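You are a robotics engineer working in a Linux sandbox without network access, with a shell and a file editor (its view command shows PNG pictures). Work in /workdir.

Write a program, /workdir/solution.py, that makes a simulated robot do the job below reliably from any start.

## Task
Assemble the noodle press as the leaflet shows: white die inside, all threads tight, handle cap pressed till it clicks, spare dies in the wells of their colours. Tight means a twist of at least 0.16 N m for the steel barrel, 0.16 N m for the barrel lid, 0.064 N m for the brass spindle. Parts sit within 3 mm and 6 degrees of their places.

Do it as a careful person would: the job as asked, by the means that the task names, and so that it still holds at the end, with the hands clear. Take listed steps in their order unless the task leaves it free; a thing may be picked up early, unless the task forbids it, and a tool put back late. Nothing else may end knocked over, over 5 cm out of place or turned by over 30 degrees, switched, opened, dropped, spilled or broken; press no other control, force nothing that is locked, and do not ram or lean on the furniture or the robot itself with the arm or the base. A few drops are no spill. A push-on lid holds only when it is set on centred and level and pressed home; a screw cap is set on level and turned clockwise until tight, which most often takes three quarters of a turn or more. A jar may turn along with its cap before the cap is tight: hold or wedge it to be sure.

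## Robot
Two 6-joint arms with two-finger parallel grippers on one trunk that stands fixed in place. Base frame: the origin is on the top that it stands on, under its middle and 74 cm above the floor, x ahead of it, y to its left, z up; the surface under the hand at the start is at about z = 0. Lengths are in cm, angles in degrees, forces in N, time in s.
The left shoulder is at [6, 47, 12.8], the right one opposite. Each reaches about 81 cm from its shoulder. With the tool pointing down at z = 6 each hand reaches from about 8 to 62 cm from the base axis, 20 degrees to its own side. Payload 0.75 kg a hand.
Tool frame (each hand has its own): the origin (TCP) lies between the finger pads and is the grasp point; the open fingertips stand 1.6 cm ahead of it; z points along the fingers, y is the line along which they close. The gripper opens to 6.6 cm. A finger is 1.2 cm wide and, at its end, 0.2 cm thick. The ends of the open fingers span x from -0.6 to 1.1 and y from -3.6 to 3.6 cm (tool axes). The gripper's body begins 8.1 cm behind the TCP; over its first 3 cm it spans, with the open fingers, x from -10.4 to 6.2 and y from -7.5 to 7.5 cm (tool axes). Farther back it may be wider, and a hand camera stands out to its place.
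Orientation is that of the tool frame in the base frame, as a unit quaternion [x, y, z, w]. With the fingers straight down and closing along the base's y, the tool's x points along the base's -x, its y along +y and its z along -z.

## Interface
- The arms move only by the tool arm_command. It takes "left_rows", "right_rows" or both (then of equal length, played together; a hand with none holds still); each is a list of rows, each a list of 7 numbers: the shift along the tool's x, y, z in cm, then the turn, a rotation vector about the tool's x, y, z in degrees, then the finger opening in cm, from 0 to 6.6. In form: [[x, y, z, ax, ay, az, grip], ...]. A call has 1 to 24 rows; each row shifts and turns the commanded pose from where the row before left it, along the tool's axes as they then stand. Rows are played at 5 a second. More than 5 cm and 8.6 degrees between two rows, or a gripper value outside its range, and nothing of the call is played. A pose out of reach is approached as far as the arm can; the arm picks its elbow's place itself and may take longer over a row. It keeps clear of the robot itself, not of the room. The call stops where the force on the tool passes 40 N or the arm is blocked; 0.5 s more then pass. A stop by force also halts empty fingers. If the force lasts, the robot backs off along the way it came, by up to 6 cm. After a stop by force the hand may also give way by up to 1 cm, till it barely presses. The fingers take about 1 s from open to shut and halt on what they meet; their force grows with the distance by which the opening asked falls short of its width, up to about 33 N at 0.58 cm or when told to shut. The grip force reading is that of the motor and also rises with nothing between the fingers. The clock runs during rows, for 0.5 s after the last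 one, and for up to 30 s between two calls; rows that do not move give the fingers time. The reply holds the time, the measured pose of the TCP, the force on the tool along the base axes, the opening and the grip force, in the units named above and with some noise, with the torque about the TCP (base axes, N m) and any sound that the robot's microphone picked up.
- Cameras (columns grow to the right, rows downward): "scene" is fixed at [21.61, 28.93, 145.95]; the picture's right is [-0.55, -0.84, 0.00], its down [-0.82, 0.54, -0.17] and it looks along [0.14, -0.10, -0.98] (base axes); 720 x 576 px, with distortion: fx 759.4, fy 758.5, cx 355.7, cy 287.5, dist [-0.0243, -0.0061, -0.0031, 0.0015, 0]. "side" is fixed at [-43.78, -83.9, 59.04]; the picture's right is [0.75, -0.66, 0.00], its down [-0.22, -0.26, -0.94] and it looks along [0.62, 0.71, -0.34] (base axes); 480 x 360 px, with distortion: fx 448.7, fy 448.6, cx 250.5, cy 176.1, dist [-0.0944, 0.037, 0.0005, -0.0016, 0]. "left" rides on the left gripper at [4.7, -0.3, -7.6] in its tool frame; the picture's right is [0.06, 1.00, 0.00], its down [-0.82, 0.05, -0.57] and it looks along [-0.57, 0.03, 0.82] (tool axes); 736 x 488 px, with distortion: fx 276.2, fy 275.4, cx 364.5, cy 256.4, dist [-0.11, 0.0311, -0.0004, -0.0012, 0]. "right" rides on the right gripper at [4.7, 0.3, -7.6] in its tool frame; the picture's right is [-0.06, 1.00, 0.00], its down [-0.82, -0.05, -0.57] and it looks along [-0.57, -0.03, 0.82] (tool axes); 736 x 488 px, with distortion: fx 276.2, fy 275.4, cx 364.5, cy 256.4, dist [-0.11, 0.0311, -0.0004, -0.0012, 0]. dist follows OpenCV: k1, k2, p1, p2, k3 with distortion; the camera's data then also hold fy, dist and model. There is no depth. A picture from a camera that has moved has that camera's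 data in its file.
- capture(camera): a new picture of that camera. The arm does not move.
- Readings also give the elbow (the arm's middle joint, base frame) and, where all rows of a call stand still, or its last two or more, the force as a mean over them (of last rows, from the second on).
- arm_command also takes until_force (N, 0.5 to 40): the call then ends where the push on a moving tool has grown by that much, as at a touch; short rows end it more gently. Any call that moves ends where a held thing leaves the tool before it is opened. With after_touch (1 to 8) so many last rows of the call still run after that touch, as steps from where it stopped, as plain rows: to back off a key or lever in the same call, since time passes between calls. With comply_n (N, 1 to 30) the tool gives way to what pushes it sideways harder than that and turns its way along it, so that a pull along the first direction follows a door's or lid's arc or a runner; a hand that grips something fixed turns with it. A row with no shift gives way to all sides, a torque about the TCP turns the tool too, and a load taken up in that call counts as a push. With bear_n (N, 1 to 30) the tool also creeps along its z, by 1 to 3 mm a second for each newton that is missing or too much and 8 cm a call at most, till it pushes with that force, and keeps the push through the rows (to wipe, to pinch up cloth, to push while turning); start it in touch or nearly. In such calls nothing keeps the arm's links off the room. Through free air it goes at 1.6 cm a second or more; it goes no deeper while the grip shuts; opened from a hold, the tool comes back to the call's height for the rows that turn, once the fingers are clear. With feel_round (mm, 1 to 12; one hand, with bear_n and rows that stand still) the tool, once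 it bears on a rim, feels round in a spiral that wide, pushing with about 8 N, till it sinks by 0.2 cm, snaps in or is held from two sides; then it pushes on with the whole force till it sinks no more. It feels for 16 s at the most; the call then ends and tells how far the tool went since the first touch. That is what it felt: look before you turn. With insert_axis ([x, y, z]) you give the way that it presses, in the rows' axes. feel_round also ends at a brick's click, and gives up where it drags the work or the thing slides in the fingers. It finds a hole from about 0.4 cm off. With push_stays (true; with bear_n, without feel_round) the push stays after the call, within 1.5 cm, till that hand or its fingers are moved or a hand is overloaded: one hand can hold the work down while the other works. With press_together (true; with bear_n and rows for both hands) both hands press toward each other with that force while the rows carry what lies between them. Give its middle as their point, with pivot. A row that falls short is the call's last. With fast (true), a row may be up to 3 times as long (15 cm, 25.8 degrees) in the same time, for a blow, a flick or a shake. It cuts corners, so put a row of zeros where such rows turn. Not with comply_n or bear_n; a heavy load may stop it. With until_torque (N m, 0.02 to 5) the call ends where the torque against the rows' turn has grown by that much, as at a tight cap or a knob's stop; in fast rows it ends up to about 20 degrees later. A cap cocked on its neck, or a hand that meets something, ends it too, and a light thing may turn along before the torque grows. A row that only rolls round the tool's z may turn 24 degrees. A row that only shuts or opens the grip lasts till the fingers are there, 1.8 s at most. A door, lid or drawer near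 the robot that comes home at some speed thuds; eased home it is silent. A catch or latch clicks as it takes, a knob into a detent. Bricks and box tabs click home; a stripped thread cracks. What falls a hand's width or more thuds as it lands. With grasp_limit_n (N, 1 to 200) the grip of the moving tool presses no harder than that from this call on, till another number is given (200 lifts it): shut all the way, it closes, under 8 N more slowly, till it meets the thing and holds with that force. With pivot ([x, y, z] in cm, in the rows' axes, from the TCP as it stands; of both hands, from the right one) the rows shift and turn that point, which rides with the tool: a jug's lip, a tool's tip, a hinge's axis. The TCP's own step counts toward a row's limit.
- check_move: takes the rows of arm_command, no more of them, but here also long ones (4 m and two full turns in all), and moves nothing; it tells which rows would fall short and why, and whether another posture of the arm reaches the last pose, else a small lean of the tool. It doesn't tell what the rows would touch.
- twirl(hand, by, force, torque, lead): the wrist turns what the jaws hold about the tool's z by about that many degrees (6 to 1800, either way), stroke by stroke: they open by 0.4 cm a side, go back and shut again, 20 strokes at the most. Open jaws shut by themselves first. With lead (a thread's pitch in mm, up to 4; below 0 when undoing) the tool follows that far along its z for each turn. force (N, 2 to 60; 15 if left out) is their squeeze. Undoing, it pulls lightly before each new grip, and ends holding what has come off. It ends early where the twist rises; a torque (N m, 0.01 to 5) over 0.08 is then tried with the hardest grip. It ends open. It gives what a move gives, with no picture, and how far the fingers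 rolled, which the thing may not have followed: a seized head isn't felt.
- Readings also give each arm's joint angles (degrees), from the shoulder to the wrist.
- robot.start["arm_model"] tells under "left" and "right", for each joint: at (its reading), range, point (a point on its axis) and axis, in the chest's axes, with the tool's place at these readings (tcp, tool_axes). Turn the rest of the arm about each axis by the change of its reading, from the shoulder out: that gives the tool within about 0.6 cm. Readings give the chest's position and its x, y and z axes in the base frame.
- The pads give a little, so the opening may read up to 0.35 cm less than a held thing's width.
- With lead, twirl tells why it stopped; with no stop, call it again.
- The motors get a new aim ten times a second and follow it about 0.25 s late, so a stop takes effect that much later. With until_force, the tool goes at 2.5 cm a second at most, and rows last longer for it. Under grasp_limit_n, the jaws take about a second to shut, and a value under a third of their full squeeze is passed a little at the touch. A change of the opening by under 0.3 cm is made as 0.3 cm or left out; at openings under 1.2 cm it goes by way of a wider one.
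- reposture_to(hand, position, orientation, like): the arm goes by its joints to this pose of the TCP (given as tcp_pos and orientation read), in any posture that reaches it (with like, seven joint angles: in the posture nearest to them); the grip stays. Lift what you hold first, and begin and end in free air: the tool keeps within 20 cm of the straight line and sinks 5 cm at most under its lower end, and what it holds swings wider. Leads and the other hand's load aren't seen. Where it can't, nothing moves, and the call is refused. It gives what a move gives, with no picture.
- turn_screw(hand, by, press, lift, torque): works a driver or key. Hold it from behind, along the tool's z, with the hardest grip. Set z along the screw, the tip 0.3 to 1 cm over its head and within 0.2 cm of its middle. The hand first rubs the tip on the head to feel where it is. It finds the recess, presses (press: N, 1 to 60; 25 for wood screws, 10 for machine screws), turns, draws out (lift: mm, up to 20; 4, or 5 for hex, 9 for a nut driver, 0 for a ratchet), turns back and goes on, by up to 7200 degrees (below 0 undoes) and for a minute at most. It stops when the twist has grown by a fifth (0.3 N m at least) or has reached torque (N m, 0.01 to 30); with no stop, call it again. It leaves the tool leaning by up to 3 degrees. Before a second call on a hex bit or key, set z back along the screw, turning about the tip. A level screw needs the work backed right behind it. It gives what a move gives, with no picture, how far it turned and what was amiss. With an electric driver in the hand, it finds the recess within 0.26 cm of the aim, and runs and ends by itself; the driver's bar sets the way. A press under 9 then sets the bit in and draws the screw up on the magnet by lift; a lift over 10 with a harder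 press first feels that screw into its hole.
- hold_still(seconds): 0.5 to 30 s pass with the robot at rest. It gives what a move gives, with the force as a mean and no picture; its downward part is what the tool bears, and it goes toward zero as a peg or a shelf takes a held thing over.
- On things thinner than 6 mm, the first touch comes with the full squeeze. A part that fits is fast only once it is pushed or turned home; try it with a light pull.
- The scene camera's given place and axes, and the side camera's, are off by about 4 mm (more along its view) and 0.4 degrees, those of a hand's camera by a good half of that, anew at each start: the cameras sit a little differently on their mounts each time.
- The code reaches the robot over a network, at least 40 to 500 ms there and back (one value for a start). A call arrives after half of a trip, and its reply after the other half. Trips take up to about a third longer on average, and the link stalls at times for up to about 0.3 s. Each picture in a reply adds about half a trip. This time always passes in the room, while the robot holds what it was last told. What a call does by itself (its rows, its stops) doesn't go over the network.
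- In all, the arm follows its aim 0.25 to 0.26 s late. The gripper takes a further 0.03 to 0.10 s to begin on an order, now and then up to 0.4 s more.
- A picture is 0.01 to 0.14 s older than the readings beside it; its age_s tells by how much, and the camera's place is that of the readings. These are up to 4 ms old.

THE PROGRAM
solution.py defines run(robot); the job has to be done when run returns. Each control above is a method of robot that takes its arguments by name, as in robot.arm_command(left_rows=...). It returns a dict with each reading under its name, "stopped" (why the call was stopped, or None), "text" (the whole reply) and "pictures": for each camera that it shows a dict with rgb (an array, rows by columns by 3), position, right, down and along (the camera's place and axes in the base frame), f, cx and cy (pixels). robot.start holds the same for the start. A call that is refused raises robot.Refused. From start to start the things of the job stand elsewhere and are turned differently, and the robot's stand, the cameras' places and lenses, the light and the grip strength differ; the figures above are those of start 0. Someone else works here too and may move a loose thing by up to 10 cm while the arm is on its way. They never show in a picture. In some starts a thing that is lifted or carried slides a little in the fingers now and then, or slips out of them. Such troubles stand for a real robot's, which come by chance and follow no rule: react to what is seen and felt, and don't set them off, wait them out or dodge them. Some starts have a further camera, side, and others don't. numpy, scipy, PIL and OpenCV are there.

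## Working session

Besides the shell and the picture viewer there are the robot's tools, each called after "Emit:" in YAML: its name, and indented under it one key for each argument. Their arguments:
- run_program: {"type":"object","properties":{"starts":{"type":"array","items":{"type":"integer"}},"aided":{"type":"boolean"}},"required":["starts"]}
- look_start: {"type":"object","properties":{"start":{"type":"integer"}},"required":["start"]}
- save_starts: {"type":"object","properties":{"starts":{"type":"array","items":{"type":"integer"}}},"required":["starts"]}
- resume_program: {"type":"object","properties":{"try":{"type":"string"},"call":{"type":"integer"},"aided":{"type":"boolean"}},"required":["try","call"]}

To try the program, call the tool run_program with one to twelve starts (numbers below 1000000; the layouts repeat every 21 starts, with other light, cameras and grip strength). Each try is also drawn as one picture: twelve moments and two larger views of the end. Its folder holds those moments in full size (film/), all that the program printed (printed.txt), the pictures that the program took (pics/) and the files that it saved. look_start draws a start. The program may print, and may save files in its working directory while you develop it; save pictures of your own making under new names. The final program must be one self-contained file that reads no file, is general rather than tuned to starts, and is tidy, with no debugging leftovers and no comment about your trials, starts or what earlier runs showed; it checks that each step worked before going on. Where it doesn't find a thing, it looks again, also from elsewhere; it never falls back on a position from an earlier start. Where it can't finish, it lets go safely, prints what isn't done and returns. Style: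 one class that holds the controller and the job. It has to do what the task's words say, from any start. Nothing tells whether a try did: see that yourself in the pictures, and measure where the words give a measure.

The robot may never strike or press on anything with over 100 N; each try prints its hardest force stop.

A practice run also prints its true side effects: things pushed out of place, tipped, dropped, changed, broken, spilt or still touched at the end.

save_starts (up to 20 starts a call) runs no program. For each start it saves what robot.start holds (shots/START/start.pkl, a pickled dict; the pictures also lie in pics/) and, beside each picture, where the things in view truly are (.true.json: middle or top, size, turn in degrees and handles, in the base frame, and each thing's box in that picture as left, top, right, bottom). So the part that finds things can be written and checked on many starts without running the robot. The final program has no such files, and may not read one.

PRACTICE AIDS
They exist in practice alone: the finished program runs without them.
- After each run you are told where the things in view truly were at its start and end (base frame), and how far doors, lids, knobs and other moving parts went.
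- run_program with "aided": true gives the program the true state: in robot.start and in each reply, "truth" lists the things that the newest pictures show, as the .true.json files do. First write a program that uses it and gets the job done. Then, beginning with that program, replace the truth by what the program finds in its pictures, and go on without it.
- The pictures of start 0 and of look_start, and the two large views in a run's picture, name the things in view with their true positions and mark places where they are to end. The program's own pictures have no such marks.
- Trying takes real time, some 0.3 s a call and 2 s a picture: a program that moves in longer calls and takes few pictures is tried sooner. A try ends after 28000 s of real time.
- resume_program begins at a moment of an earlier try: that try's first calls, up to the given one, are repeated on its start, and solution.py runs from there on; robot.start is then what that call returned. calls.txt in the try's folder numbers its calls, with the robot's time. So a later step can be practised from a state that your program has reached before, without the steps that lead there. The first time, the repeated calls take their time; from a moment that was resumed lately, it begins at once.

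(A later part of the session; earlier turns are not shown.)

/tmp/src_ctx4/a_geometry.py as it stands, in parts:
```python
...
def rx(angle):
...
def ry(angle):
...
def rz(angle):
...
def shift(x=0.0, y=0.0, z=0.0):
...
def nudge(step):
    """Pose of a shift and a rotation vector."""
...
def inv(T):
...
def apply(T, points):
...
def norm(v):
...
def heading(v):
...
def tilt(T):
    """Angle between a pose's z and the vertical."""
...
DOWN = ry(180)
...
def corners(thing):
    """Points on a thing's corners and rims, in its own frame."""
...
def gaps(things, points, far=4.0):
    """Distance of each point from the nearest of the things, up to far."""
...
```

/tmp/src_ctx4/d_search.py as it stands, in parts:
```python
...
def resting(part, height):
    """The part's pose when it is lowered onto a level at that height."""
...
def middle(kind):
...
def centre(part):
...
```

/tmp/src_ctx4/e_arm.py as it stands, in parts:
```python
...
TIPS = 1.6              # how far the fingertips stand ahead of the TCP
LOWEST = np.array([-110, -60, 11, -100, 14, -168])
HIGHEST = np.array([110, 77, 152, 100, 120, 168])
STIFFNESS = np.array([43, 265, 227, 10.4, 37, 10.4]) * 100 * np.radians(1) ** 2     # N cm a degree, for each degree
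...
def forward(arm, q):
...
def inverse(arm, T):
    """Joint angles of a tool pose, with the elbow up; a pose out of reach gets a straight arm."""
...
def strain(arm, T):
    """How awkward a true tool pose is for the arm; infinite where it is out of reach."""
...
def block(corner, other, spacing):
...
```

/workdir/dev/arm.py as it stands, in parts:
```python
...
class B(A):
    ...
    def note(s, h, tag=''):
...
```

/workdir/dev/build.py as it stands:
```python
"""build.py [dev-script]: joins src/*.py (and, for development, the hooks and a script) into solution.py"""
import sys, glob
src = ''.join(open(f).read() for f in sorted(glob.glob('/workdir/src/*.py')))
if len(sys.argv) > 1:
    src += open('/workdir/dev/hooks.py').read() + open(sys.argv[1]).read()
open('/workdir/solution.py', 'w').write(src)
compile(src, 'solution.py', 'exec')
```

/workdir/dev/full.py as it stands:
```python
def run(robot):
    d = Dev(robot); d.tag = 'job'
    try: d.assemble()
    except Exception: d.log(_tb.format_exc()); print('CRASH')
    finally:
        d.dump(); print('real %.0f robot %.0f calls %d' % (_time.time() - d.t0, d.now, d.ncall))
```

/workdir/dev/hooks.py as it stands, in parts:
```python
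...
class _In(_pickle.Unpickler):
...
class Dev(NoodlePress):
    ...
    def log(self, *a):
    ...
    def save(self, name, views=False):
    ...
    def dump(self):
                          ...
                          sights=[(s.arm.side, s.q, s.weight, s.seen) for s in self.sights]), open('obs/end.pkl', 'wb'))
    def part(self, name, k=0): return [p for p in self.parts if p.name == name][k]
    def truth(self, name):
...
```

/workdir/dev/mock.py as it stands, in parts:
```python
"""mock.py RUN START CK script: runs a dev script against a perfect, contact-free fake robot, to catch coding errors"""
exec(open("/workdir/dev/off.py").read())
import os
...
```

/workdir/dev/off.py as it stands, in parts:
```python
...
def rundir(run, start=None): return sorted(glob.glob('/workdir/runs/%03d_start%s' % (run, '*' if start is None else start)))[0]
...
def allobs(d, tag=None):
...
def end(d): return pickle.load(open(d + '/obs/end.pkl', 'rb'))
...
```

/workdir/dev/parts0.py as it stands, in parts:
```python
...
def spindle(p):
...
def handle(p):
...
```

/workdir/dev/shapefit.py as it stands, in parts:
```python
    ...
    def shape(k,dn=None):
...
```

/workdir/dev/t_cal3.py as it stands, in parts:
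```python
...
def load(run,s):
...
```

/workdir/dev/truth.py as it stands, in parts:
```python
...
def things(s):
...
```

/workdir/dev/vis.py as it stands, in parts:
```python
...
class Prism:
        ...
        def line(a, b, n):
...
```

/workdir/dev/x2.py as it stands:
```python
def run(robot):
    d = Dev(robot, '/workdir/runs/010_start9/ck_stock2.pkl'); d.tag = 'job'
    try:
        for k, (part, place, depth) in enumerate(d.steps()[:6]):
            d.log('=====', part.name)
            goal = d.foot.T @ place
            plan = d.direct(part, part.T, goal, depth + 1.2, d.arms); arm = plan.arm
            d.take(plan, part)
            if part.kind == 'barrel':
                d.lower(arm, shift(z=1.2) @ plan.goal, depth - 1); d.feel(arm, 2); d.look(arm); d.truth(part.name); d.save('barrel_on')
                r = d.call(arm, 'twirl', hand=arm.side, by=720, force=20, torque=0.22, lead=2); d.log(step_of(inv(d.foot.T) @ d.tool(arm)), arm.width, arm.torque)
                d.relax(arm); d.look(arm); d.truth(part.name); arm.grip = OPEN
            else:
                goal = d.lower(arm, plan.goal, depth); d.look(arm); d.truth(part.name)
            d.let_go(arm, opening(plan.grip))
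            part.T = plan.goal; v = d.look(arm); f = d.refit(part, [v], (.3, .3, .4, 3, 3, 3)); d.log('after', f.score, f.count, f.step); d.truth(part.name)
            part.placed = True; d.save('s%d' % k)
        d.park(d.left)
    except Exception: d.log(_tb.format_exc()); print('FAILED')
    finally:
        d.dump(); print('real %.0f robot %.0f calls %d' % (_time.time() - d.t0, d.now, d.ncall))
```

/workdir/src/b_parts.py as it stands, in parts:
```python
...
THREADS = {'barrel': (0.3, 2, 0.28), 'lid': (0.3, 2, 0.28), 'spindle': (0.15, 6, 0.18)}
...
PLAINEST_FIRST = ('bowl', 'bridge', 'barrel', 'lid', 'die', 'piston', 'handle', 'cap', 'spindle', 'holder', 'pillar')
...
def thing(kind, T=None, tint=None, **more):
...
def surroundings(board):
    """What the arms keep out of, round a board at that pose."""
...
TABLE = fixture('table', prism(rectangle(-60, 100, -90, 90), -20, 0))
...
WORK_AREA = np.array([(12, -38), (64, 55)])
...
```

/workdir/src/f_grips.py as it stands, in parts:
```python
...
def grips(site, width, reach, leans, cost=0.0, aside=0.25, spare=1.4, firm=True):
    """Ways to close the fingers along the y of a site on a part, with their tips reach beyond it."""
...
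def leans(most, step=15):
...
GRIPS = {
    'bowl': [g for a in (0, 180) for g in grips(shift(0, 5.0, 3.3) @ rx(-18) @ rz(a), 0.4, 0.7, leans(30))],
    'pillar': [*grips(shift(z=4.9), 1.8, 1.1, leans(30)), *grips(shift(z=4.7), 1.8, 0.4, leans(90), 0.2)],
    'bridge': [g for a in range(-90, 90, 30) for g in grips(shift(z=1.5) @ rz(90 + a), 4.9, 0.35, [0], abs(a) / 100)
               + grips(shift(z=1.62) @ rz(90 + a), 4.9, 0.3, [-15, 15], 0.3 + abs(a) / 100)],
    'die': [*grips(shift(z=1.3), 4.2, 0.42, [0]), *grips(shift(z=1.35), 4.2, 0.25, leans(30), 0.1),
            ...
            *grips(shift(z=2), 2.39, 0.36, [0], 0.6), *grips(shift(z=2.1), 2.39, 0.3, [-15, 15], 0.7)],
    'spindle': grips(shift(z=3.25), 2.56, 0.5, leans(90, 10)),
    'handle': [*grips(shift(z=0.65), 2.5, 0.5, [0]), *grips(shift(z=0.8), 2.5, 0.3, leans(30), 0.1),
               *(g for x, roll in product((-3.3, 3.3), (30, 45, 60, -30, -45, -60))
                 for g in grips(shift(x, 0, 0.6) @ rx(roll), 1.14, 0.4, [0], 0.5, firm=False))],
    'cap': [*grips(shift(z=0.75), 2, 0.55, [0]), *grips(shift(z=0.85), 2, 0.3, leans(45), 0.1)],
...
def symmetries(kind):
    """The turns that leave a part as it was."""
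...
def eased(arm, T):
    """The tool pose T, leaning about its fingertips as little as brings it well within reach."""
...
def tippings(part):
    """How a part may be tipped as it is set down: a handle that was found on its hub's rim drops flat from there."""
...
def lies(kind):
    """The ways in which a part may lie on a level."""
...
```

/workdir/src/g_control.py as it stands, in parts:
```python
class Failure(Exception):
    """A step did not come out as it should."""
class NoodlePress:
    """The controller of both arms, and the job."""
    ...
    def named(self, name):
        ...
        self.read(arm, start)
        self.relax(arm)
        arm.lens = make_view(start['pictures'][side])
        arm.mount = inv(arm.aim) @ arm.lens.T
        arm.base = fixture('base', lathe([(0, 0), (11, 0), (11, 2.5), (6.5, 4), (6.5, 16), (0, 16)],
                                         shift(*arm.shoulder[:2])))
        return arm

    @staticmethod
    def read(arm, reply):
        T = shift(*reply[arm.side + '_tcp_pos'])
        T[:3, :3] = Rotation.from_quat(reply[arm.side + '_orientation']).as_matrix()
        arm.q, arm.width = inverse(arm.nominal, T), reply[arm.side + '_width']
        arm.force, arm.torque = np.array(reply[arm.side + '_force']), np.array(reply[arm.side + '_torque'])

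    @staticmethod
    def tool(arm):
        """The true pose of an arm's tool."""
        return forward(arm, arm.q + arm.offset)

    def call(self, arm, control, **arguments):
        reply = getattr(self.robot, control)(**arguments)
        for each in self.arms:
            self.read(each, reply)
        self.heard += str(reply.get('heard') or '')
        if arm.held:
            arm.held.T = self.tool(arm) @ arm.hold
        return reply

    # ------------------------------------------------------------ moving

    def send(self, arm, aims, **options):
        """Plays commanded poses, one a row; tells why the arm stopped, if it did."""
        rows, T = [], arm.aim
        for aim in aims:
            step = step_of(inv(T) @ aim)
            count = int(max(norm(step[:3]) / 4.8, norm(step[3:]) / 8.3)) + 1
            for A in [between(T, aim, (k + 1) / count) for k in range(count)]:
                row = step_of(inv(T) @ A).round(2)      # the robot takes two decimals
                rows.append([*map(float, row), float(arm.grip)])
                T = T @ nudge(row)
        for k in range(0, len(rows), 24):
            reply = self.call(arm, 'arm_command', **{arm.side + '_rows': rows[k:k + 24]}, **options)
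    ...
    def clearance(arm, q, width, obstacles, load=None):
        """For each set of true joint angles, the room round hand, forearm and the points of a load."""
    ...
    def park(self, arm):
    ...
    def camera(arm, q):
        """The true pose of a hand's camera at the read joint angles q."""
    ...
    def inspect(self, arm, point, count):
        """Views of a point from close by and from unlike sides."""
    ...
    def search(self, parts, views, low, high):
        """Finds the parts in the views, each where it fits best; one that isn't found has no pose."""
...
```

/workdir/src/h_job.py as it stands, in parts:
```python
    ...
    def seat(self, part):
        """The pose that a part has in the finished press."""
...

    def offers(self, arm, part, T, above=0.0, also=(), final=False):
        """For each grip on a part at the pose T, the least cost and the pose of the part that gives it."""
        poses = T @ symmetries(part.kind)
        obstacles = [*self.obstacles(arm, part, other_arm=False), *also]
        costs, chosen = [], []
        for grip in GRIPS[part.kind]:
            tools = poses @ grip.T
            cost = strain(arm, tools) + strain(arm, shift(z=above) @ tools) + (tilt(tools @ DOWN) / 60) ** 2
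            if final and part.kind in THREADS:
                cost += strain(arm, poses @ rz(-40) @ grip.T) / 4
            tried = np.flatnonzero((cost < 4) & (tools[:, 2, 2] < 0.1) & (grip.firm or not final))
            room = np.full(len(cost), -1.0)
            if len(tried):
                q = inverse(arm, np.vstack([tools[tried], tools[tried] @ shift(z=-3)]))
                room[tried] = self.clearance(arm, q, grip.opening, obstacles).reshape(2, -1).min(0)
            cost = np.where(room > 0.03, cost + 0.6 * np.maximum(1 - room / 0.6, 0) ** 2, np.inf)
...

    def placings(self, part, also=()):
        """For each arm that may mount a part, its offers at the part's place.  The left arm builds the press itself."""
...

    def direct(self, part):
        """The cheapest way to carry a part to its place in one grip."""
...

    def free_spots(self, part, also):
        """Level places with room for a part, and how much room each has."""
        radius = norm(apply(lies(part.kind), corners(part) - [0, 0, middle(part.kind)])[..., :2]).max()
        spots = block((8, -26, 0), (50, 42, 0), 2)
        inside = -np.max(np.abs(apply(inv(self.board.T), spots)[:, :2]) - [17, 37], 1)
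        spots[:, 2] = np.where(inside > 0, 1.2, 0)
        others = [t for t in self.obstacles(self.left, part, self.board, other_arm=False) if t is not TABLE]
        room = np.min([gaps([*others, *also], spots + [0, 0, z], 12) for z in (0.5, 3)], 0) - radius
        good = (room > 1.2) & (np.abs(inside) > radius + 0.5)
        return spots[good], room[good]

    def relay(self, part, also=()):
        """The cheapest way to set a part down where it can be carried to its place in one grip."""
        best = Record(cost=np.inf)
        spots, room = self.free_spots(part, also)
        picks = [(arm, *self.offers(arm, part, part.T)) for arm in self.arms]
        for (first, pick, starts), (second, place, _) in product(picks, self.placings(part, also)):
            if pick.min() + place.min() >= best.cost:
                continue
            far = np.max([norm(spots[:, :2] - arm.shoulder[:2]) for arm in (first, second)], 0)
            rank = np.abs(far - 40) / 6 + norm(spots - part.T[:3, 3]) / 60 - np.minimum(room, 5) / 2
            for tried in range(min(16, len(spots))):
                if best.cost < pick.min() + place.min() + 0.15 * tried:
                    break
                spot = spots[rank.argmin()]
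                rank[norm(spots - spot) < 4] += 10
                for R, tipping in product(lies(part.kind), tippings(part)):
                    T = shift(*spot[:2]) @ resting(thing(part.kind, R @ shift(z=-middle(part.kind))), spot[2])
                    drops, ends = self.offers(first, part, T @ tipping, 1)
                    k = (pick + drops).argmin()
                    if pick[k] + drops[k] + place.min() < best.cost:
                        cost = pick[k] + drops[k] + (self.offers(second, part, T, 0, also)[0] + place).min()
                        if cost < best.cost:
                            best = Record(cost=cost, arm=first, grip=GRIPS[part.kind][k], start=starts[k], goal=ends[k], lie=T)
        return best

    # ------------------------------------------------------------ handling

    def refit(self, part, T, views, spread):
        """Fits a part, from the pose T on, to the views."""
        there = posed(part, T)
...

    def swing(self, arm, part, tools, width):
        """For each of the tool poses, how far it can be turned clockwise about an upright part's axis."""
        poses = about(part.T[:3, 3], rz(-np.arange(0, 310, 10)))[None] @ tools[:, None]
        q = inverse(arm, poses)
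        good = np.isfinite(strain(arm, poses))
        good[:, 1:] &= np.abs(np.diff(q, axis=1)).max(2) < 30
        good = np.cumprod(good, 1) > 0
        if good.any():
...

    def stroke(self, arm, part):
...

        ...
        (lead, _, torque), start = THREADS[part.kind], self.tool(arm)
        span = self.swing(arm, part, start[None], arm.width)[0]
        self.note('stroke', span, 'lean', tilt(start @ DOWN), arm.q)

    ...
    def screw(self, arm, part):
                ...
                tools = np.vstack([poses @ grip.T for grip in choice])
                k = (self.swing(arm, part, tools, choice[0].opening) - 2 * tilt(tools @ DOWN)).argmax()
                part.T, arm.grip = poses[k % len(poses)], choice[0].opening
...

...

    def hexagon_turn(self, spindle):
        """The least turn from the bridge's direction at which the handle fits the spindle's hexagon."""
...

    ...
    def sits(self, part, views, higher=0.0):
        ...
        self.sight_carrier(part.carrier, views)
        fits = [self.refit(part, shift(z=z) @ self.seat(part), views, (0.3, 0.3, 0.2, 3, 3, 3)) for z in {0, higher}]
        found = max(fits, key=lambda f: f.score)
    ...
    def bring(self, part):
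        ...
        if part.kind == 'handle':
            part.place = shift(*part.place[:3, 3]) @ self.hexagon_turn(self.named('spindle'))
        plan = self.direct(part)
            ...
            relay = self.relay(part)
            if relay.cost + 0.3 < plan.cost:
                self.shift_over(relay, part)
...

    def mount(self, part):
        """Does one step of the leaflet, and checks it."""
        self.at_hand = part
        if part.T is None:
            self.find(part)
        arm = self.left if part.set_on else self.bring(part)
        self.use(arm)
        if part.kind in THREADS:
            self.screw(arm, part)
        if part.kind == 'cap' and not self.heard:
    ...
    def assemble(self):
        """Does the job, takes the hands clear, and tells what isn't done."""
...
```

```bash
cd /workdir && sed -i 's/for z in {0, higher}\]/for z in {0, higher \/ 2, higher}]/' src/h_job.py && cat > dev/mock2.py <<'E'
"""mock2.py layouts... : the whole job against a perfect, contact-free fake robot, with the parts where real runs found them"""
exec(open("/workdir/dev/off.py").read())
import os
def layout(s):
    f = '/workdir/out/layout%d.pkl' % s
    if not os.path.exists(f):
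        if s in (5, 9, 13):
            old = _In(open(rundir(10, s) + '/ck_stock2.pkl', 'rb')).load(); L = [(t.name, t.T) for t in old['things']]
        else:
            d = rundir(9, s); E = end(d); arms = {a.side: a for a in E['arms']}; V = [v for v in allobs(d) if v.o.tag in ('cal', 'survey')]
            for a in arms.values(): a.root = shift(*a.shoulder)
            for v in V: v.T = NoodlePress.camera(arms[v.o.side], v.q)
            n = NoodlePress(Record(start=pickle.load(open(f'/workdir/shots/{s}/start.pkl', 'rb')))); n.foot.T = E['foot']; n.board.T = T = n.foot.T @ shift(-7.2, .3, -n.foot.T[2, 3])
            n.board.T = fit([n.board], V, T, [1, 1, 1e-3, 1e-3, 1e-3, 2], [n.foot], (10, 6, 4, 2, 1)).motion @ T; n.room = surroundings(n.board.T)
            n.search([t for kind in PLAINEST_FIRST for t in n.things if t.kind == kind], V, *WORK_AREA); L = [(t.name, t.T) for t in n.things]
        pickle.dump(L, open(f, 'wb'))
    return pickle.load(open(f, 'rb'))
class Fake:
    Refused = ValueError
    def __init__(self, s): self.start = pickle.load(open(f'/workdir/shots/{s}/start.pkl', 'rb')); self.t = 0; self.heard = None
    def bind(self, d): self.d = d; self.aim = {a.side: a.aim.copy() for a in d.arms}; self.w = {a.side: a.width for a in d.arms}
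    def reply(self):
        r = {'time': self.t, 'stopped': None, 'text': 'ok'}
        for a in self.d.arms:
            q = inverse(a.nominal, self.aim[a.side]); T = forward(a.nominal, q - trail(a, q, 0) + a.bias); s = a.side
            r.update({s + '_tcp_pos': T[:3, 3], s + '_orientation': Rotation.from_matrix(T[:3, :3]).as_quat(), s + '_width': self.w[s], s + '_force': np.zeros(3), s + '_torque': np.zeros(3)})
        return r
    def arm_command(self, **kw):
        for s in ('left', 'right'):
            for row in kw.get(s + '_rows', []): self.aim[s] = self.aim[s] @ nudge(row[:6]); self.w[s] = row[6] or self.width; self.t += 0.2
        self.t += 0.7; return self.reply()
class Mock(Dev):
    def get_bearings(self):
        L = list(layout(self.s))
        for t in self.things:
            k = next((k for k, (n, T) in enumerate(L) if n == t.name), None)
            if k is not None: t.T = L.pop(k)[1]
        self.room, self.unseen = surroundings(self.board.T), []
        for a in self.arms: self.park(a)
        globals()['fit'] = lambda *a, **k: Record(motion=np.eye(4), step=np.zeros(6), score=0.8, count=200)
    def look(self, arm): return Record(T=self.camera(arm, arm.q))
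    def close_on(self, arm, part, grip): self.robot._r.width = grip.width; return super().close_on(arm, part, grip)
    def stroke(self, arm, part):
        a, _ = super().stroke(arm, part); part.total = getattr(part, 'total', 0) + a; return a, part.total >= 360 * THREADS[part.kind][1] + 20
    def press_home(self, arm, cap):
        self.robot._r.width = 0
        try: super().press_home(arm, cap)
        except Failure: self.heard = 'snap'
    def find(self, part, near=None): raise Failure('mock: ' + part.name + ' lost')
    def relay(self, *a):
        t = time.time(); r = super().relay(*a); self.log('planned relay', r.cost, '%.0fs' % (time.time() - t)); return r
_fit = fit; _trail = trail
def trail(arm, q, play): return _trail(arm, q, 0)
for s in map(int, sys.argv[1:]):
    fit = _fit; layout(s); os.makedirs('/tmp/mock%d' % s, exist_ok=True); os.chdir('/tmp/mock%d' % s)
    f = Fake(s); d = Mock(f); f.bind(d); d.s = s; t = time.time(); d.assemble(); print(s, 'cpu %.0f robot %.0f calls %d' % (time.time() - t, d.now, d.ncall))
E
cd dev && (python3 mock2.py 9 5 0 1 > /tmp/m1.txt 2>&1 &  python3 mock2.py 13 7 12 > /tmp/m2.txt 2>&1; wait); tail -20 /tmp/m1.txt /tmp/m2.txt
```

```text
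tail: option used in invalid context -- 2
```

```bash
cd /workdir; tail -n 20 /tmp/m1.txt; tail -n 20 /tmp/m2.txt; for s in 0 1 5 7 9 12 13; do echo "== $s"; grep -h "direct\|relay\|TROUBLE" /tmp/mock$s/log.txt | cut -d']' -f2- | tr '\n' ';' | cut -c1-900; echo; done
```

```text
Trouble: the fingers do not get round the lid.
Trouble: the fingers do not get round the lid.
Trouble: the fingers do not get round the lid.
Trouble: there is no clear way for the left arm.
Trouble: the fingers do not get round the lid.
Trouble: the fingers do not get round the lid.
Trouble: the fingers do not get round the lid.
Trouble: the fingers do not get round the lid.
Trouble: there is no clear way for the left arm.
Giving up: there is no clear way for the left arm.
Not done: lid, spindle, handle, cap, red die, green die, yellow die.
5 cpu 27 robot 1802 calls 621
Trouble: there is no way to grasp the spindle.
Giving up: mock: spindle lost.
Not done: spindle, handle, cap, red die, green die, yellow die.
0 cpu 19 robot 594 calls 250
Trouble: there is no way to grasp the spindle.
Giving up: mock: spindle lost.
Not done: spindle, handle, cap, red die, green die, yellow die.
1 cpu 18 robot 606 calls 254
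The press is assembled.
13 cpu 108 robot 1355 calls 549
The press is assembled.
7 cpu 58 robot 1521 calls 654
The press is assembled.
12 cpu 104 robot 1329 calls 546
== 0
 direct bowl 0.18; direct pillar 0.18; direct pillar 0.00; direct bridge 0.01; direct white die 0.06; direct barrel 0.00; direct piston 0.37; direct lid 0.10; direct spindle inf; planned relay inf 0s; TROUBLE there is no way to grasp the spindle;

== 1
 direct bowl 0.17; direct pillar 0.18; direct pillar 0.00; direct bridge 0.02; direct white die 0.30; direct barrel 0.00; direct piston 0.15; direct lid 0.10; direct spindle inf; planned relay inf 0s; TROUBLE there is no way to grasp the spindle;

== 5
 direct bowl 0.17; direct pillar 0.38; direct pillar 0.00; direct bridge 0.20; direct white die 0.70; direct barrel 0.18; direct piston 0.35; direct lid inf; planned relay 0.42 1s; relay 0.42 right [22.   0.   1.2]; TROUBLE the fingers do not get round the lid; TROUBLE the fingers do not get round the lid; TROUBLE there is no clear way for the left arm; TROUBLE there is no clear way for the left arm; TROUBLE the fingers do not get round the lid; TROUBLE the fingers do not get round the lid; TROUBLE the fingers do not get round the lid; TROUBLE there is no clear way for the left arm; TROUBLE the fingers do not get round the lid; TROUBLE the fingers do not get round the lid; TROUBLE the fingers do not get round the lid; TROUBLE the fingers do not get round the lid; TROUBLE there is no clear way for the left arm;

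== 7
 direct bowl 0.18; direct pillar 0.37; direct pillar 0.00; direct bridge 0.19; direct white die 0.30; direct barrel 0.19; direct piston 0.82; direct lid 2.94; planned relay 0.42 3s; relay 0.42 right [22.  -4.   1.2]; direct spindle inf; planned relay 3.28 28s; relay 3.28 right [9.07 0.   1.28]; direct handle inf; planned relay 2.30 1s; relay 2.30 right [ 24.  -14.    1.2]; direct cap inf; planned relay 0.51 1s; relay 0.51 right [20.   0.   1.2]; direct red die 0.57; direct green die 0.51; direct yellow die 0.00;

== 9
 direct bowl 0.17; direct pillar 0.18; direct pillar 0.00; direct bridge 0.00; direct white die 0.83; direct barrel 0.00; direct piston 0.12; direct lid 0.12; direct spindle 2.04; planned relay 3.24 58s; direct handle inf; planned relay 0.54 1s; relay 0.54 right [24.  -6.   1.2]; direct cap inf; planned relay 0.44 1s; relay 0.44 right [20.   0.   1.2]; direct red die 0.00; direct green die 0.49; direct yellow die 0.29;

== 12
 direct bowl 0.18; direct pillar 4.90; planned relay 4.44 27s; relay 4.44 left [38.  24.   1.2]; direct pillar 0.00; direct bridge 0.00; direct white die 0.25; direct barrel 0.00; direct piston 1.08; direct lid 4.57; planned relay 0.20 2s; relay 0.20 right [14.  2.  0.]; direct spindle 3.38; planned relay 3.26 51s; direct handle inf; planned relay 0.58 1s; relay 0.58 right [ 24.  -10.    1.2]; direct cap 0.34; direct red die 0.00; direct green die 0.49; direct yellow die 0.31;

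== 13
 direct bowl 0.16; direct pillar 0.16; direct pillar 0.00; direct bridge 0.00; direct white die 0.30; direct barrel 0.13; direct piston 0.27; direct lid inf; planned relay 0.31 1s; relay 0.31 right [14.  0.  0.]; direct spindle 5.53; planned relay 3.41 59s; relay 3.41 right [11.07  0.    1.28]; direct handle 2.19; planned relay 0.53 3s; relay 0.53 right [ 24.  -10.    1.2]; direct cap 0.39; direct red die 1.31; direct green die 0.29; direct yellow die 0.00;
```

```bash
cd /workdir/dev && cat > dbg.py <<'E'
import sys; _argv = sys.argv; sys.argv = sys.argv[:1]
exec(open('/workdir/dev/mock2.py').read()); sys.argv = _argv
def world(s):
    os.makedirs('/tmp/mockx', exist_ok=True); os.chdir('/tmp/mockx'); layout(s)
    f = Fake(s); d = Mock(f); f.bind(d); d.s = s; d.get_bearings(); return d
def upto(d, name):
    for p in d.parts:
        if p.name == name: return p
        p.T, p.done = d.seat(p), True
E
cat > /tmp/t.py <<'E'
exec(open('/workdir/dev/dbg.py').read())
for s in (0,1,7,9,13):
    d=world(s); p=d.named('spindle'); print(s,centre(p),'axis',p.T[:3,2])
    for a in d.arms: print(' now',a.side,d.offers(a,p,p.T)[0].round(1))
    print(' place',d.placings(p)[0][1].round(1))
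d=world(12); p=d.parts[1]; print(centre(p),p.T[:3,2]); print(d.offers(d.left,p,p.T)[0].round(1)); print(d.placings(p)[0][1].round(1))
E
python3 /tmp/t.py; grep -B6 -m2 "TROUBLE" /tmp/mock5/log.txt | cut -c1-150
```

```text
0 [52.72  9.01  1.41] axis [ 0.7   0.7  -0.16]
 now left [inf inf inf inf inf inf inf inf inf inf inf inf inf inf inf inf inf inf inf]
 now right [inf inf inf inf inf inf inf inf inf inf inf inf inf inf inf inf inf inf inf]
 place [inf 4.2 2.6 1.8 1.1 0.7 0.4 0.2 0.  0.3 0.1 0.2 0.4 0.7 1.1 1.8 2.6 4.2 inf]
1 [55.15  8.07  1.26] axis [ 0.38 -0.93  0.04]
 now left [inf inf inf inf inf inf inf inf inf inf inf inf inf inf inf inf inf inf inf]
 now right [inf inf inf inf inf inf inf inf inf inf inf inf inf inf inf inf inf inf inf]
 place [inf 4.2 2.6 1.8 1.1 0.7 0.4 0.2 0.  0.5 0.1 0.2 0.4 0.7 1.1 1.8 2.6 4.2 inf]
7 [ 34.56 -14.53   2.41] axis [-1. -0.  0.]
 now left [inf inf inf inf inf inf inf inf inf inf inf inf inf inf inf inf inf inf inf]
 now right [1.1 0.9 0.8 0.8 1.  inf inf inf inf inf inf inf inf 1.6 1.  0.8 0.8 0.9 1.1]
 place [inf 3.7 2.6 1.8 1.  0.7 0.4 0.2 0.9 inf 1.8 0.9 0.4 0.7 1.  1.8 2.6 3.7 inf]
9 [34.02 -5.06  2.45] axis [-0.96  0.29  0.02]
 now left [1.7 0.9 0.8 0.9 1.  inf inf inf inf inf inf inf inf 1.5 1.  0.9 0.8 0.9 1.5]
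 now right [1.1 0.9 0.8 0.9 1.  inf inf inf inf inf inf inf inf 1.3 1.  0.9 0.8 0.9 1.1]
 place [inf 4.1 2.6 1.8 1.1 0.7 0.4 0.2 0.  0.2 0.1 0.2 0.4 0.7 1.1 1.8 2.6 4.1 inf]
13 [34.04 -4.85  2.39] axis [-0.62 -0.79  0.05]
 now left [1.6 1.4 inf inf inf inf inf inf inf inf inf inf inf inf inf inf inf 1.4 1.5]
 now right [3.4 2.9 inf inf inf inf inf inf inf inf inf inf inf inf inf 0.9 0.8 0.9 1.1]
 place [inf 4.1 2.6 1.8 1.1 0.7 0.4 0.2 0.  0.2 0.1 0.2 0.4 0.7 1.1 1.8 2.6 4.1 inf]
[40.1  49.75  0.59] [0.06 1.   0.  ]
[inf inf inf inf inf 1.5 1.4 inf inf inf inf inf inf inf inf inf 1.5 1.5]
[0.4 0.1 inf 0.1 0.4 inf 3.2 1.9 1.  0.5 0.2 inf 0.2 0.5 1.  1.9 inf inf]
[247 543s] tw 85 85.36 miss -0.35 z 16.16 [0. 0. 0.] 5.80
[248 548s] tw 160 160.58 miss -0.35 z 15.96 [0. 0. 0.] 5.80
[263 575s] grip lid 0.00 [-0.08 -0.25 -0.08 -0.02 -0.12  0.05]
[263 575s] stroke -10 lean 16.12 [-56.41  63.32   9.3   16.71 105.59 -81.18]
[277 597s] grip lid 0.00 [-0.15 -0.43 -0.13 -0.05 -0.24  0.1 ]
[277 597s] stroke -10 lean 16.24 [-56.42  67.59   0.71  17.25 109.73 -79.77]
[290 620s] TROUBLE the fingers do not get round the lid
[291 622s] carrier bridge 0.80 200 [0. 0. 0. 0. 0. 0.]
[291 622s] sits lid 0.80 200 [0. 0. 0. 0. 0. 0.]
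[323 770s] TROUBLE the fingers do not get round the lid
```

```bash
cd /workdir && python3 - <<'E'
p='/workdir/src/h_job.py'; s=open(p).read()
a=s.index("    def offers(self"); b=s.index("    def placings(self")
s=s[:a]+'''    @staticmethod
    def efforts(arm, part, T, above=0.0, final=False):
        """How awkward a part at T is for an arm: for each grip, and each turn that leaves the part as it was."""
        poses = T[..., None, :, :] @ symmetries(part.kind)
        costs = np.full((len(GRIPS[part.kind]), *poses.shape[:-2]), np.inf)
        for cost, grip in zip(costs, GRIPS[part.kind]):
            tried = (poses[..., 2, :3] @ grip.T[:3, 2] < -0.2) & (grip.firm or not final)
            tools = poses[tried] @ grip.T
            cost[tried] = strain(arm, tools) + strain(arm, shift(z=above) @ tools) + (tilt(tools @ DOWN) / 60) ** 2 + grip.cost / 2
            if final and part.kind in THREADS:
                cost[tried] += strain(arm, poses[tried] @ rz(-40) @ grip.T) / 4
        return costs

    def offers(self, arm, part, T, above=0.0, also=(), final=False):
        """For each grip on a part at T, the least cost at which the hand keeps clear, and the pose of the part for it."""
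        poses, costs = T @ symmetries(part.kind), self.efforts(arm, part, T, above, final)
        obstacles = [*self.obstacles(arm, part, other_arm=False), *also]
        for cost, grip in zip(costs, GRIPS[part.kind]):
            tried, room = cost < 4.5, np.full(len(cost), -1.0)
            if tried.any():
                tools = poses[tried] @ grip.T
                q = inverse(arm, np.vstack([tools, tools @ shift(z=-3)]))
                room[tried] = self.clearance(arm, q, grip.opening, obstacles).reshape(2, -1).min(0)
            cost += np.where(room > 0.03, 0.6 * np.maximum(1 - room / 0.6, 0) ** 2, np.inf)
        return costs.min(1), poses[costs.argmin(1)]

'''+s[b:]
a=s.index("    def free_spots(self"); b=s.index("    # ------------------------------------------------------------ handling")
s=s[:a]+'''    def free_spots(self, part, also):
        """Level places with room for a part, well apart, and what speaks against each."""
        radius = norm(apply(lies(part.kind), corners(part) - [0, 0, middle(part.kind)])[..., :2]).max()
        spots = block((14, -26, 0), (50, 42, 0), 1.5)
        inside = -np.max(np.abs(apply(inv(self.board.T), spots)[:, :2]) - [17, 37], 1)
        spots[:, 2] = np.where(inside > 0, 1.2, 0)
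        others = [t for t in self.obstacles(self.left, part, self.board, other_arm=False) if t is not TABLE]
        room = np.min([gaps([*others, *also], spots + [0, 0, z], 12) for z in (0.5, 3)], 0) - radius
        room = np.minimum(room, 2 * (np.abs(inside) - radius))
        costs, chosen = 0.8 * np.maximum(1 - room / 5, 0) ** 2 + norm(spots - part.T[:3, 3]) / 300, []
        for k in np.argsort(costs):
            if room[k] > 1.2 and all(norm(spots[k] - spots[chosen]) > 4.4):
                chosen.append(k)
        return spots[chosen], costs[chosen]

    def relay(self, part, also=()):
        """The cheapest way to set a part down where it can be carried to its place in one grip."""
        best = Record(cost=np.inf)
        spots, drawbacks = self.free_spots(part, also)
        stands = [resting(thing(part.kind, R @ shift(z=-middle(part.kind))), 0) for R in lies(part.kind)]
        ways = [(shift(*spot) @ T, tipping, 0.6 + drawback)
                for (spot, drawback), T, tipping in product(zip(spots, drawbacks), stands, tippings(part))]
        if not ways:
            return best
        lying, tipped, extra = (np.array(column) for column in zip(*ways))
        picks = [(arm, *self.offers(arm, part, part.T)) for arm in self.arms]
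        for second, place, _ in self.placings(part, also):
            onward = (self.efforts(second, part, lying).min(2) + place[:, None]).min(0)
            for first, pick, starts in [offer for offer in picks if np.isfinite(offer[1]).any()]:
                least = 0.4 * (self.efforts(first, part, lying @ tipped, 1).min(2) + pick[:, None]).min(0) + onward + extra
                for tried, n in enumerate(np.argsort(least)[:60]):
                    if least[n] + 0.03 * tried >= best.cost:
                        break
                    drops, ends = self.offers(first, part, lying[n] @ tipped[n], 1)
                    k = (pick + drops).argmin()
                    cost = 0.4 * (pick[k] + drops[k]) + (self.offers(second, part, lying[n], 0, also)[0] + place).min() + extra[n]
                    if cost < best.cost:
                        best = Record(cost=cost, arm=first, grip=GRIPS[part.kind][k], start=starts[k], goal=ends[k], lie=lying[n])
        return best

'''+s[b:]
s=s.replace("if relay.cost + 0.3 < plan.cost:","if relay.cost < plan.cost:")
s=s.replace('''    def swing(self, arm, part, tools, width):
        """For each of the tool poses, how far it can be turned clockwise about an upright part's axis."""''','''    def swing(self, arm, part, tools, width, most_strain):
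        """For each of the tool poses, how far it can be turned clockwise about an upright part's axis."""''')
s=s.replace("good = np.isfinite(strain(arm, poses))\n        good[:, 1:]","good = strain(arm, poses) < most_strain\n        good[:, 1:]")
s=s.replace("span = self.swing(arm, part, start[None], arm.width)[0]","span = self.swing(arm, part, start[None], arm.width, 2)[0]")
s=s.replace("k = (self.swing(arm, part, tools, choice[0].opening) - 2 * tilt(tools @ DOWN)).argmax()","k = (self.swing(arm, part, tools, choice[0].opening, 0.6) - 2 * tilt(tools @ DOWN)).argmax()")
open(p,'w').write(s)
p='/workdir/src/f_grips.py'; s=open(p).read()
s=s.replace("""    'spindle': grips(shift(z=3.25), 2.56, 0.5, leans(90, 10)),""","""    'spindle': [*grips(shift(z=3.25), 2.56, 0.5, leans(90, 10)),
                *(g for z, width, reach in ((3.25, 2.56, 0.2), (1.7, 1.16, 0.25), (4.7, 1.4, 0.3)) for a in (0, 180)
                  for g in grips(shift(z=z) @ rz(a) @ ry(90) @ rz(0), width, reach, leans(30), 3, spare=1, firm=False))],""")
s=s.replace("shift(z=z) @ rz(a) @ ry(90) @ rz(0)","shift(z=z) @ ry(90) @ rz(a)")
open(p,'w').write(s)
E
cd dev && (python3 mock2.py 9 5 0 1 > /tmp/m1.txt 2>&1 &  python3 mock2.py 13 7 12 > /tmp/m2.txt 2>&1; wait); tail -n 12 /tmp/m1.txt; tail -n 12 /tmp/m2.txt;  for s in 0 1 5 7 9 12 13; do echo "== $s"; grep -h "direct\|relay\|TROUBLE" /tmp/mock$s/log.txt | cut -d']' -f2- | awk '!/direct/ || $NF>1' | tr '\n' ';' | cut -c1-700; echo; done; grep -h stroke /tmp/mock5/log.txt | awk '{printf "%s/%d ", $4, $6}'
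```

```text
The press is assembled.
9 cpu 50 robot 1278 calls 522
The press is assembled.
5 cpu 34 robot 1507 calls 650
The press is assembled.
0 cpu 45 robot 1263 calls 520
Trouble: there is no way to grasp the handle.
Giving up: mock: handle lost.
Not done: handle, cap, red die, green die, yellow die.
1 cpu 27 robot 1046 calls 413
Trouble: there is no clear way for the left arm.
Giving up: mock: spindle lost.
Not done: spindle, handle, cap, red die, green die, yellow die.
13 cpu 37 robot 687 calls 286
The press is assembled.
7 cpu 41 robot 1509 calls 644
The press is assembled.
12 cpu 54 robot 1358 calls 561
== 0
 direct spindle inf; planned relay 3.83 4s; relay 3.83 left [36.54 35.03  2.48]; direct handle inf; planned relay 1.66 0s; relay 1.66 right [24.61 -5.5   1.92];

== 1
 direct spindle inf; planned relay 3.74 4s; relay 3.74 left [41.04 33.55  2.48]; direct handle inf; planned relay inf 0s; TROUBLE there is no way to grasp the handle;

== 5
 direct lid inf; planned relay 1.08 1s; relay 1.08 right [23.   -2.35  1.2 ]; direct spindle inf; planned relay 3.25 4s; relay 3.25 right [25.53  3.55  2.48]; direct handle inf; planned relay 5.32 0s; relay 5.32 right [ 24.5  -20.09   1.2 ]; direct cap inf; planned relay 1.14 1s; relay 1.14 right [21.5 -5.3  1.2];

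== 7
 direct lid 2.94; planned relay 1.01 1s; relay 1.01 right [ 23.  -12.7   1.2]; direct spindle inf; planned relay 2.89 8s; relay 2.89 right [ 40.53 -17.11   2.48]; direct handle inf; planned relay 2.89 0s; relay 2.89 right [ 26.   -14.17   1.2 ]; direct cap inf; planned relay 1.08 0s; relay 1.08 right [ 21.5 -12.7   1.2];

== 9
 direct spindle 2.04; planned relay 3.16 10s; direct handle inf; planned relay 1.28 0s; relay 1.28 right [24.5  -6.78  1.2 ]; direct cap inf; planned relay 1.03 1s; relay 1.03 right [33.5  -8.26  1.2 ];

== 12
 direct pillar 4.90; planned relay 2.66 2s; relay 2.66 left [36.5  27.22  1.2 ]; direct piston 1.08; direct lid 4.57; planned relay 0.88 2s; relay 0.88 right [27.5  -6.78  1.2 ]; direct spindle 3.38; planned relay 2.95 10s; relay 2.95 right [30.43 -8.26  2.48]; direct handle inf; planned relay 1.22 0s; relay 1.22 right [26.   -9.74  1.2 ];

== 13
 direct lid inf; planned relay 0.87 1s; relay 0.87 right [24.5 -5.3  1.2]; direct spindle inf; planned relay 3.21 10s; relay 3.21 right [ 25.53 -18.59   2.48]; TROUBLE there is no clear way for the left arm;

60/15 170/8 170/8 170/8 170/8 70/15 130/8 130/8 130/8 130/8 130/8 130/8 10/50 130/16 130/16 130/16 130/16 130/16 130/16 130/16 130/16 130/16 130/16 130/16 130/16 130/16 130/16 130/16 130/16 130/16 
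```

```bash
cd /workdir && python3 - <<'E'
p='/workdir/src/f_grips.py'; s=open(p).read()
s=s.replace("""               *(g for x, roll in product((-3.3, 3.3), (30, 45, 60, -30, -45, -60))
                 for g in grips(shift(x, 0, 0.6) @ rx(roll), 1.14, 0.4, [0], 0.5, firm=False))],""","""               *(g for x, roll in product((-3.3, 3.3), (30, 50, 70, -30, -50, -70))
                 for g in grips(shift(x, 0, 0.6) @ rx(roll), 1.14, 0.25, [-20, 0, 20], 0.5, spare=1, firm=False))],""")
open(p,'w').write(s)
p='/workdir/src/h_job.py'; s=open(p).read()
a=s.index("    def hexagon_turn(self"); b=s.index("    def press_home(self")
s=s[:a]+'''    def align_handle(self, handle, spindle):
        """Turns the handle's place so that it fits the spindle's hexagon, is easy to reach and lies near the bridge's line."""
        views = self.inspect(self.left, apply(spindle.T, [0, 0, 4.4]), 3)
        level = shift(*spindle.T[:3, 3]) @ rz(heading(spindle.carrier.T[:, 0]))
        fits = {a: fit([thing('hexagon', level @ rz(a))], views, level @ shift(z=4.4), [0.1, 0.1, 0.1, 0.3, 0.3, 3],
                       blurs=(1.5, 1, 0.7, 0.6)) for a in range(-30, 30, 6)}
        best = max(fits, key=lambda a: fits[a].score)
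        self.note('hex', np.array([f.score for f in fits.values()]), best, fits[best].step)

        def cost(turn):
            handle.place = shift(*handle.place[:3, 3]) @ rz(turn)
            return self.placings(handle)[0][1].min() + (turn / 70) ** 2
        cost(min(best + fits[best].step[5] + np.array([-60, 0, 60]), key=cost))

'''+s[b:]
s=s.replace("            part.place = shift(*part.place[:3, 3]) @ self.hexagon_turn(self.named('spindle'))","            self.align_handle(part, self.named('spindle'))")
open(p,'w').write(s)
E
cat > /tmp/t.py <<'E'
exec(open('/workdir/dev/dbg.py').read())
d=world(1); p=upto(d,'handle'); print(d.offers(d.right,p,p.T)[0].round(1)); r=d.relay(p); print(r.cost)
d=world(13); p=upto(d,'spindle'); r=d.relay(p); p.T=r.lie; plan=d.direct(p); T=plan.start@plan.grip.T; print(plan.cost,T, inverse(d.left,T))
G=eased(d.left,T@shift(z=-5)); O=d.obstacles(d.left)
for o in O:
    c=d.clearance(d.left,inverse(d.left,G[None]),4,[o])
    if c<2: print(o.name,c)
E
python3 /tmp/t.py; tail -n 8 /tmp/mock13/log.txt | cut -c1-150
```

```text
[inf inf inf inf inf inf inf inf inf inf inf inf inf inf inf inf inf inf 2.  inf inf 0.5 3.1 inf inf inf inf inf inf 1.7 inf 4.3 0.6 inf inf inf inf inf inf inf inf inf]
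1.8378260126674437
1.8687483215476146 [[  0.66  -0.5    0.56  21.94]
 [ -0.38  -0.87  -0.32 -16.52]
 [  0.64   0.    -0.77   3.16]
 [  0.     0.     0.     1.  ]] [-85.17  66.42  36.23  38.35  58.26 109.65]
post [0.25]
[271 656s] grip spindle 0.00 [-0.  0. -0.  0. -0.  0.]
[273 662s] load 0.80 200 [0. 0. 0. 0. 0. 0.]
[274 664s] over [ 0.5  -0.   -0.    0.01  0.    0.  ] lean 20.00
[275 665s] sink 0.20 [ 0.2  0.  -0.  -0.   0.   0. ] [0. 0. 0.]
[276 667s] sink -0.10 [-0.1  0.  -0.   0.   0.   0. ] [0. 0. 0.]
[277 668s] sink -0.40 [-0.4   0.   -0.    0.   -0.01  0.  ] [0. 0. 0.]
[278 670s] sink -0.70 [-0.7   0.   -0.   -0.01 -0.    0.  ] [0. 0. 0.]
[282 679s] TROUBLE there is no clear way for the left arm
```

```bash
cd /workdir && python3 - <<'E'
p='/workdir/src/e_arm.py'; s=open(p).read()
s=s.replace("LOWEST = np.array([-110,","LOWEST = np.array([-90,").replace("HIGHEST = np.array([110,","HIGHEST = np.array([90,")
open(p,'w').write(s)
p='/workdir/dev/hooks.py'; s=open(p).read()
s=s.replace("""    def part(self, name, k=0)""","""    def mount(self, part):
        self.save('%d' % self.ncall); self.log('MOUNT', part.name); super().mount(part)
    def recover(self):
        self.save('%d' % self.ncall); self.log('RECOVER'); super().recover()
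    def get_bearings(self):
        if self.foot.T is None:
            super().get_bearings(); self.save('%d' % self.ncall)
            self.log('STOCK', '; '.join('%s %.2f' % (t.name, t.score) + (' MISSING' if t.T is None else '') for t in self.things[2:]), '| sights', len(self.sights), self.left.offset, self.right.offset)
    def part(self, name, k=0)""")
open(p,'w').write(s)
E
cd dev && (python3 mock2.py 1 5 > /tmp/m1.txt 2>&1 &  python3 mock2.py 13 7 > /tmp/m2.txt 2>&1; wait); tail -n 12 /tmp/m1.txt; tail -n 12 /tmp/m2.txt;  for s in 1 5 7 13; do echo "== $s"; grep -h "direct\|relay\|TROUBLE" /tmp/mock$s/log.txt | cut -d']' -f2- | awk '!/direct/ || $NF>1' | grep -v planned | tr '\n' ';' | cut -c1-700; echo; done; cd ..; python3 dev/build.py dev/full.py; df -h /workdir | tail -n 1; free -g | head -n 2
```

```text
The press is assembled.
1 cpu 47 robot 1331 calls 548
The press is assembled.
5 cpu 40 robot 1510 calls 652
The press is assembled.
13 cpu 53 robot 1357 calls 550
The press is assembled.
7 cpu 42 robot 1486 calls 641
== 1
 direct spindle inf; relay 3.74 left [41.04 33.55  2.48]; direct handle inf; relay 1.88 right [ 27.39 -11.41   1.92]; direct cap inf; relay 1.05 right [32.   -9.74  1.2 ];

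== 5
 direct lid inf; relay 1.08 right [23.   -2.35  1.2 ]; direct spindle inf; relay 3.29 right [20.47 -3.81  2.48]; direct handle inf; relay 4.83 right [ 24.5  -20.09   1.2 ]; direct cap inf; relay 1.14 right [21.5 -5.3  1.2];

== 7
 direct piston 1.11; direct lid 2.95; relay 1.02 right [ 23.  -12.7   1.2]; direct spindle inf; relay 2.90 right [ 40.53 -17.11   2.48]; direct handle inf; relay 1.64 right [24.5  -9.74  1.2 ]; direct cap inf; relay 1.08 right [ 26.   -11.22   1.2 ];

== 13
 direct lid inf; relay 0.87 right [24.5 -5.3  1.2]; direct spindle inf; relay 3.12 right [42.03 -9.72  2.48]; direct handle 3.40; relay 1.07 right [26.   -9.74  1.2 ]; direct red die 1.31;

/dev/vda        252G  2.7G   79G   4% /
               total        used        free      shared  buff/cache   available
Mem:               3           0           3           0           0           3
```

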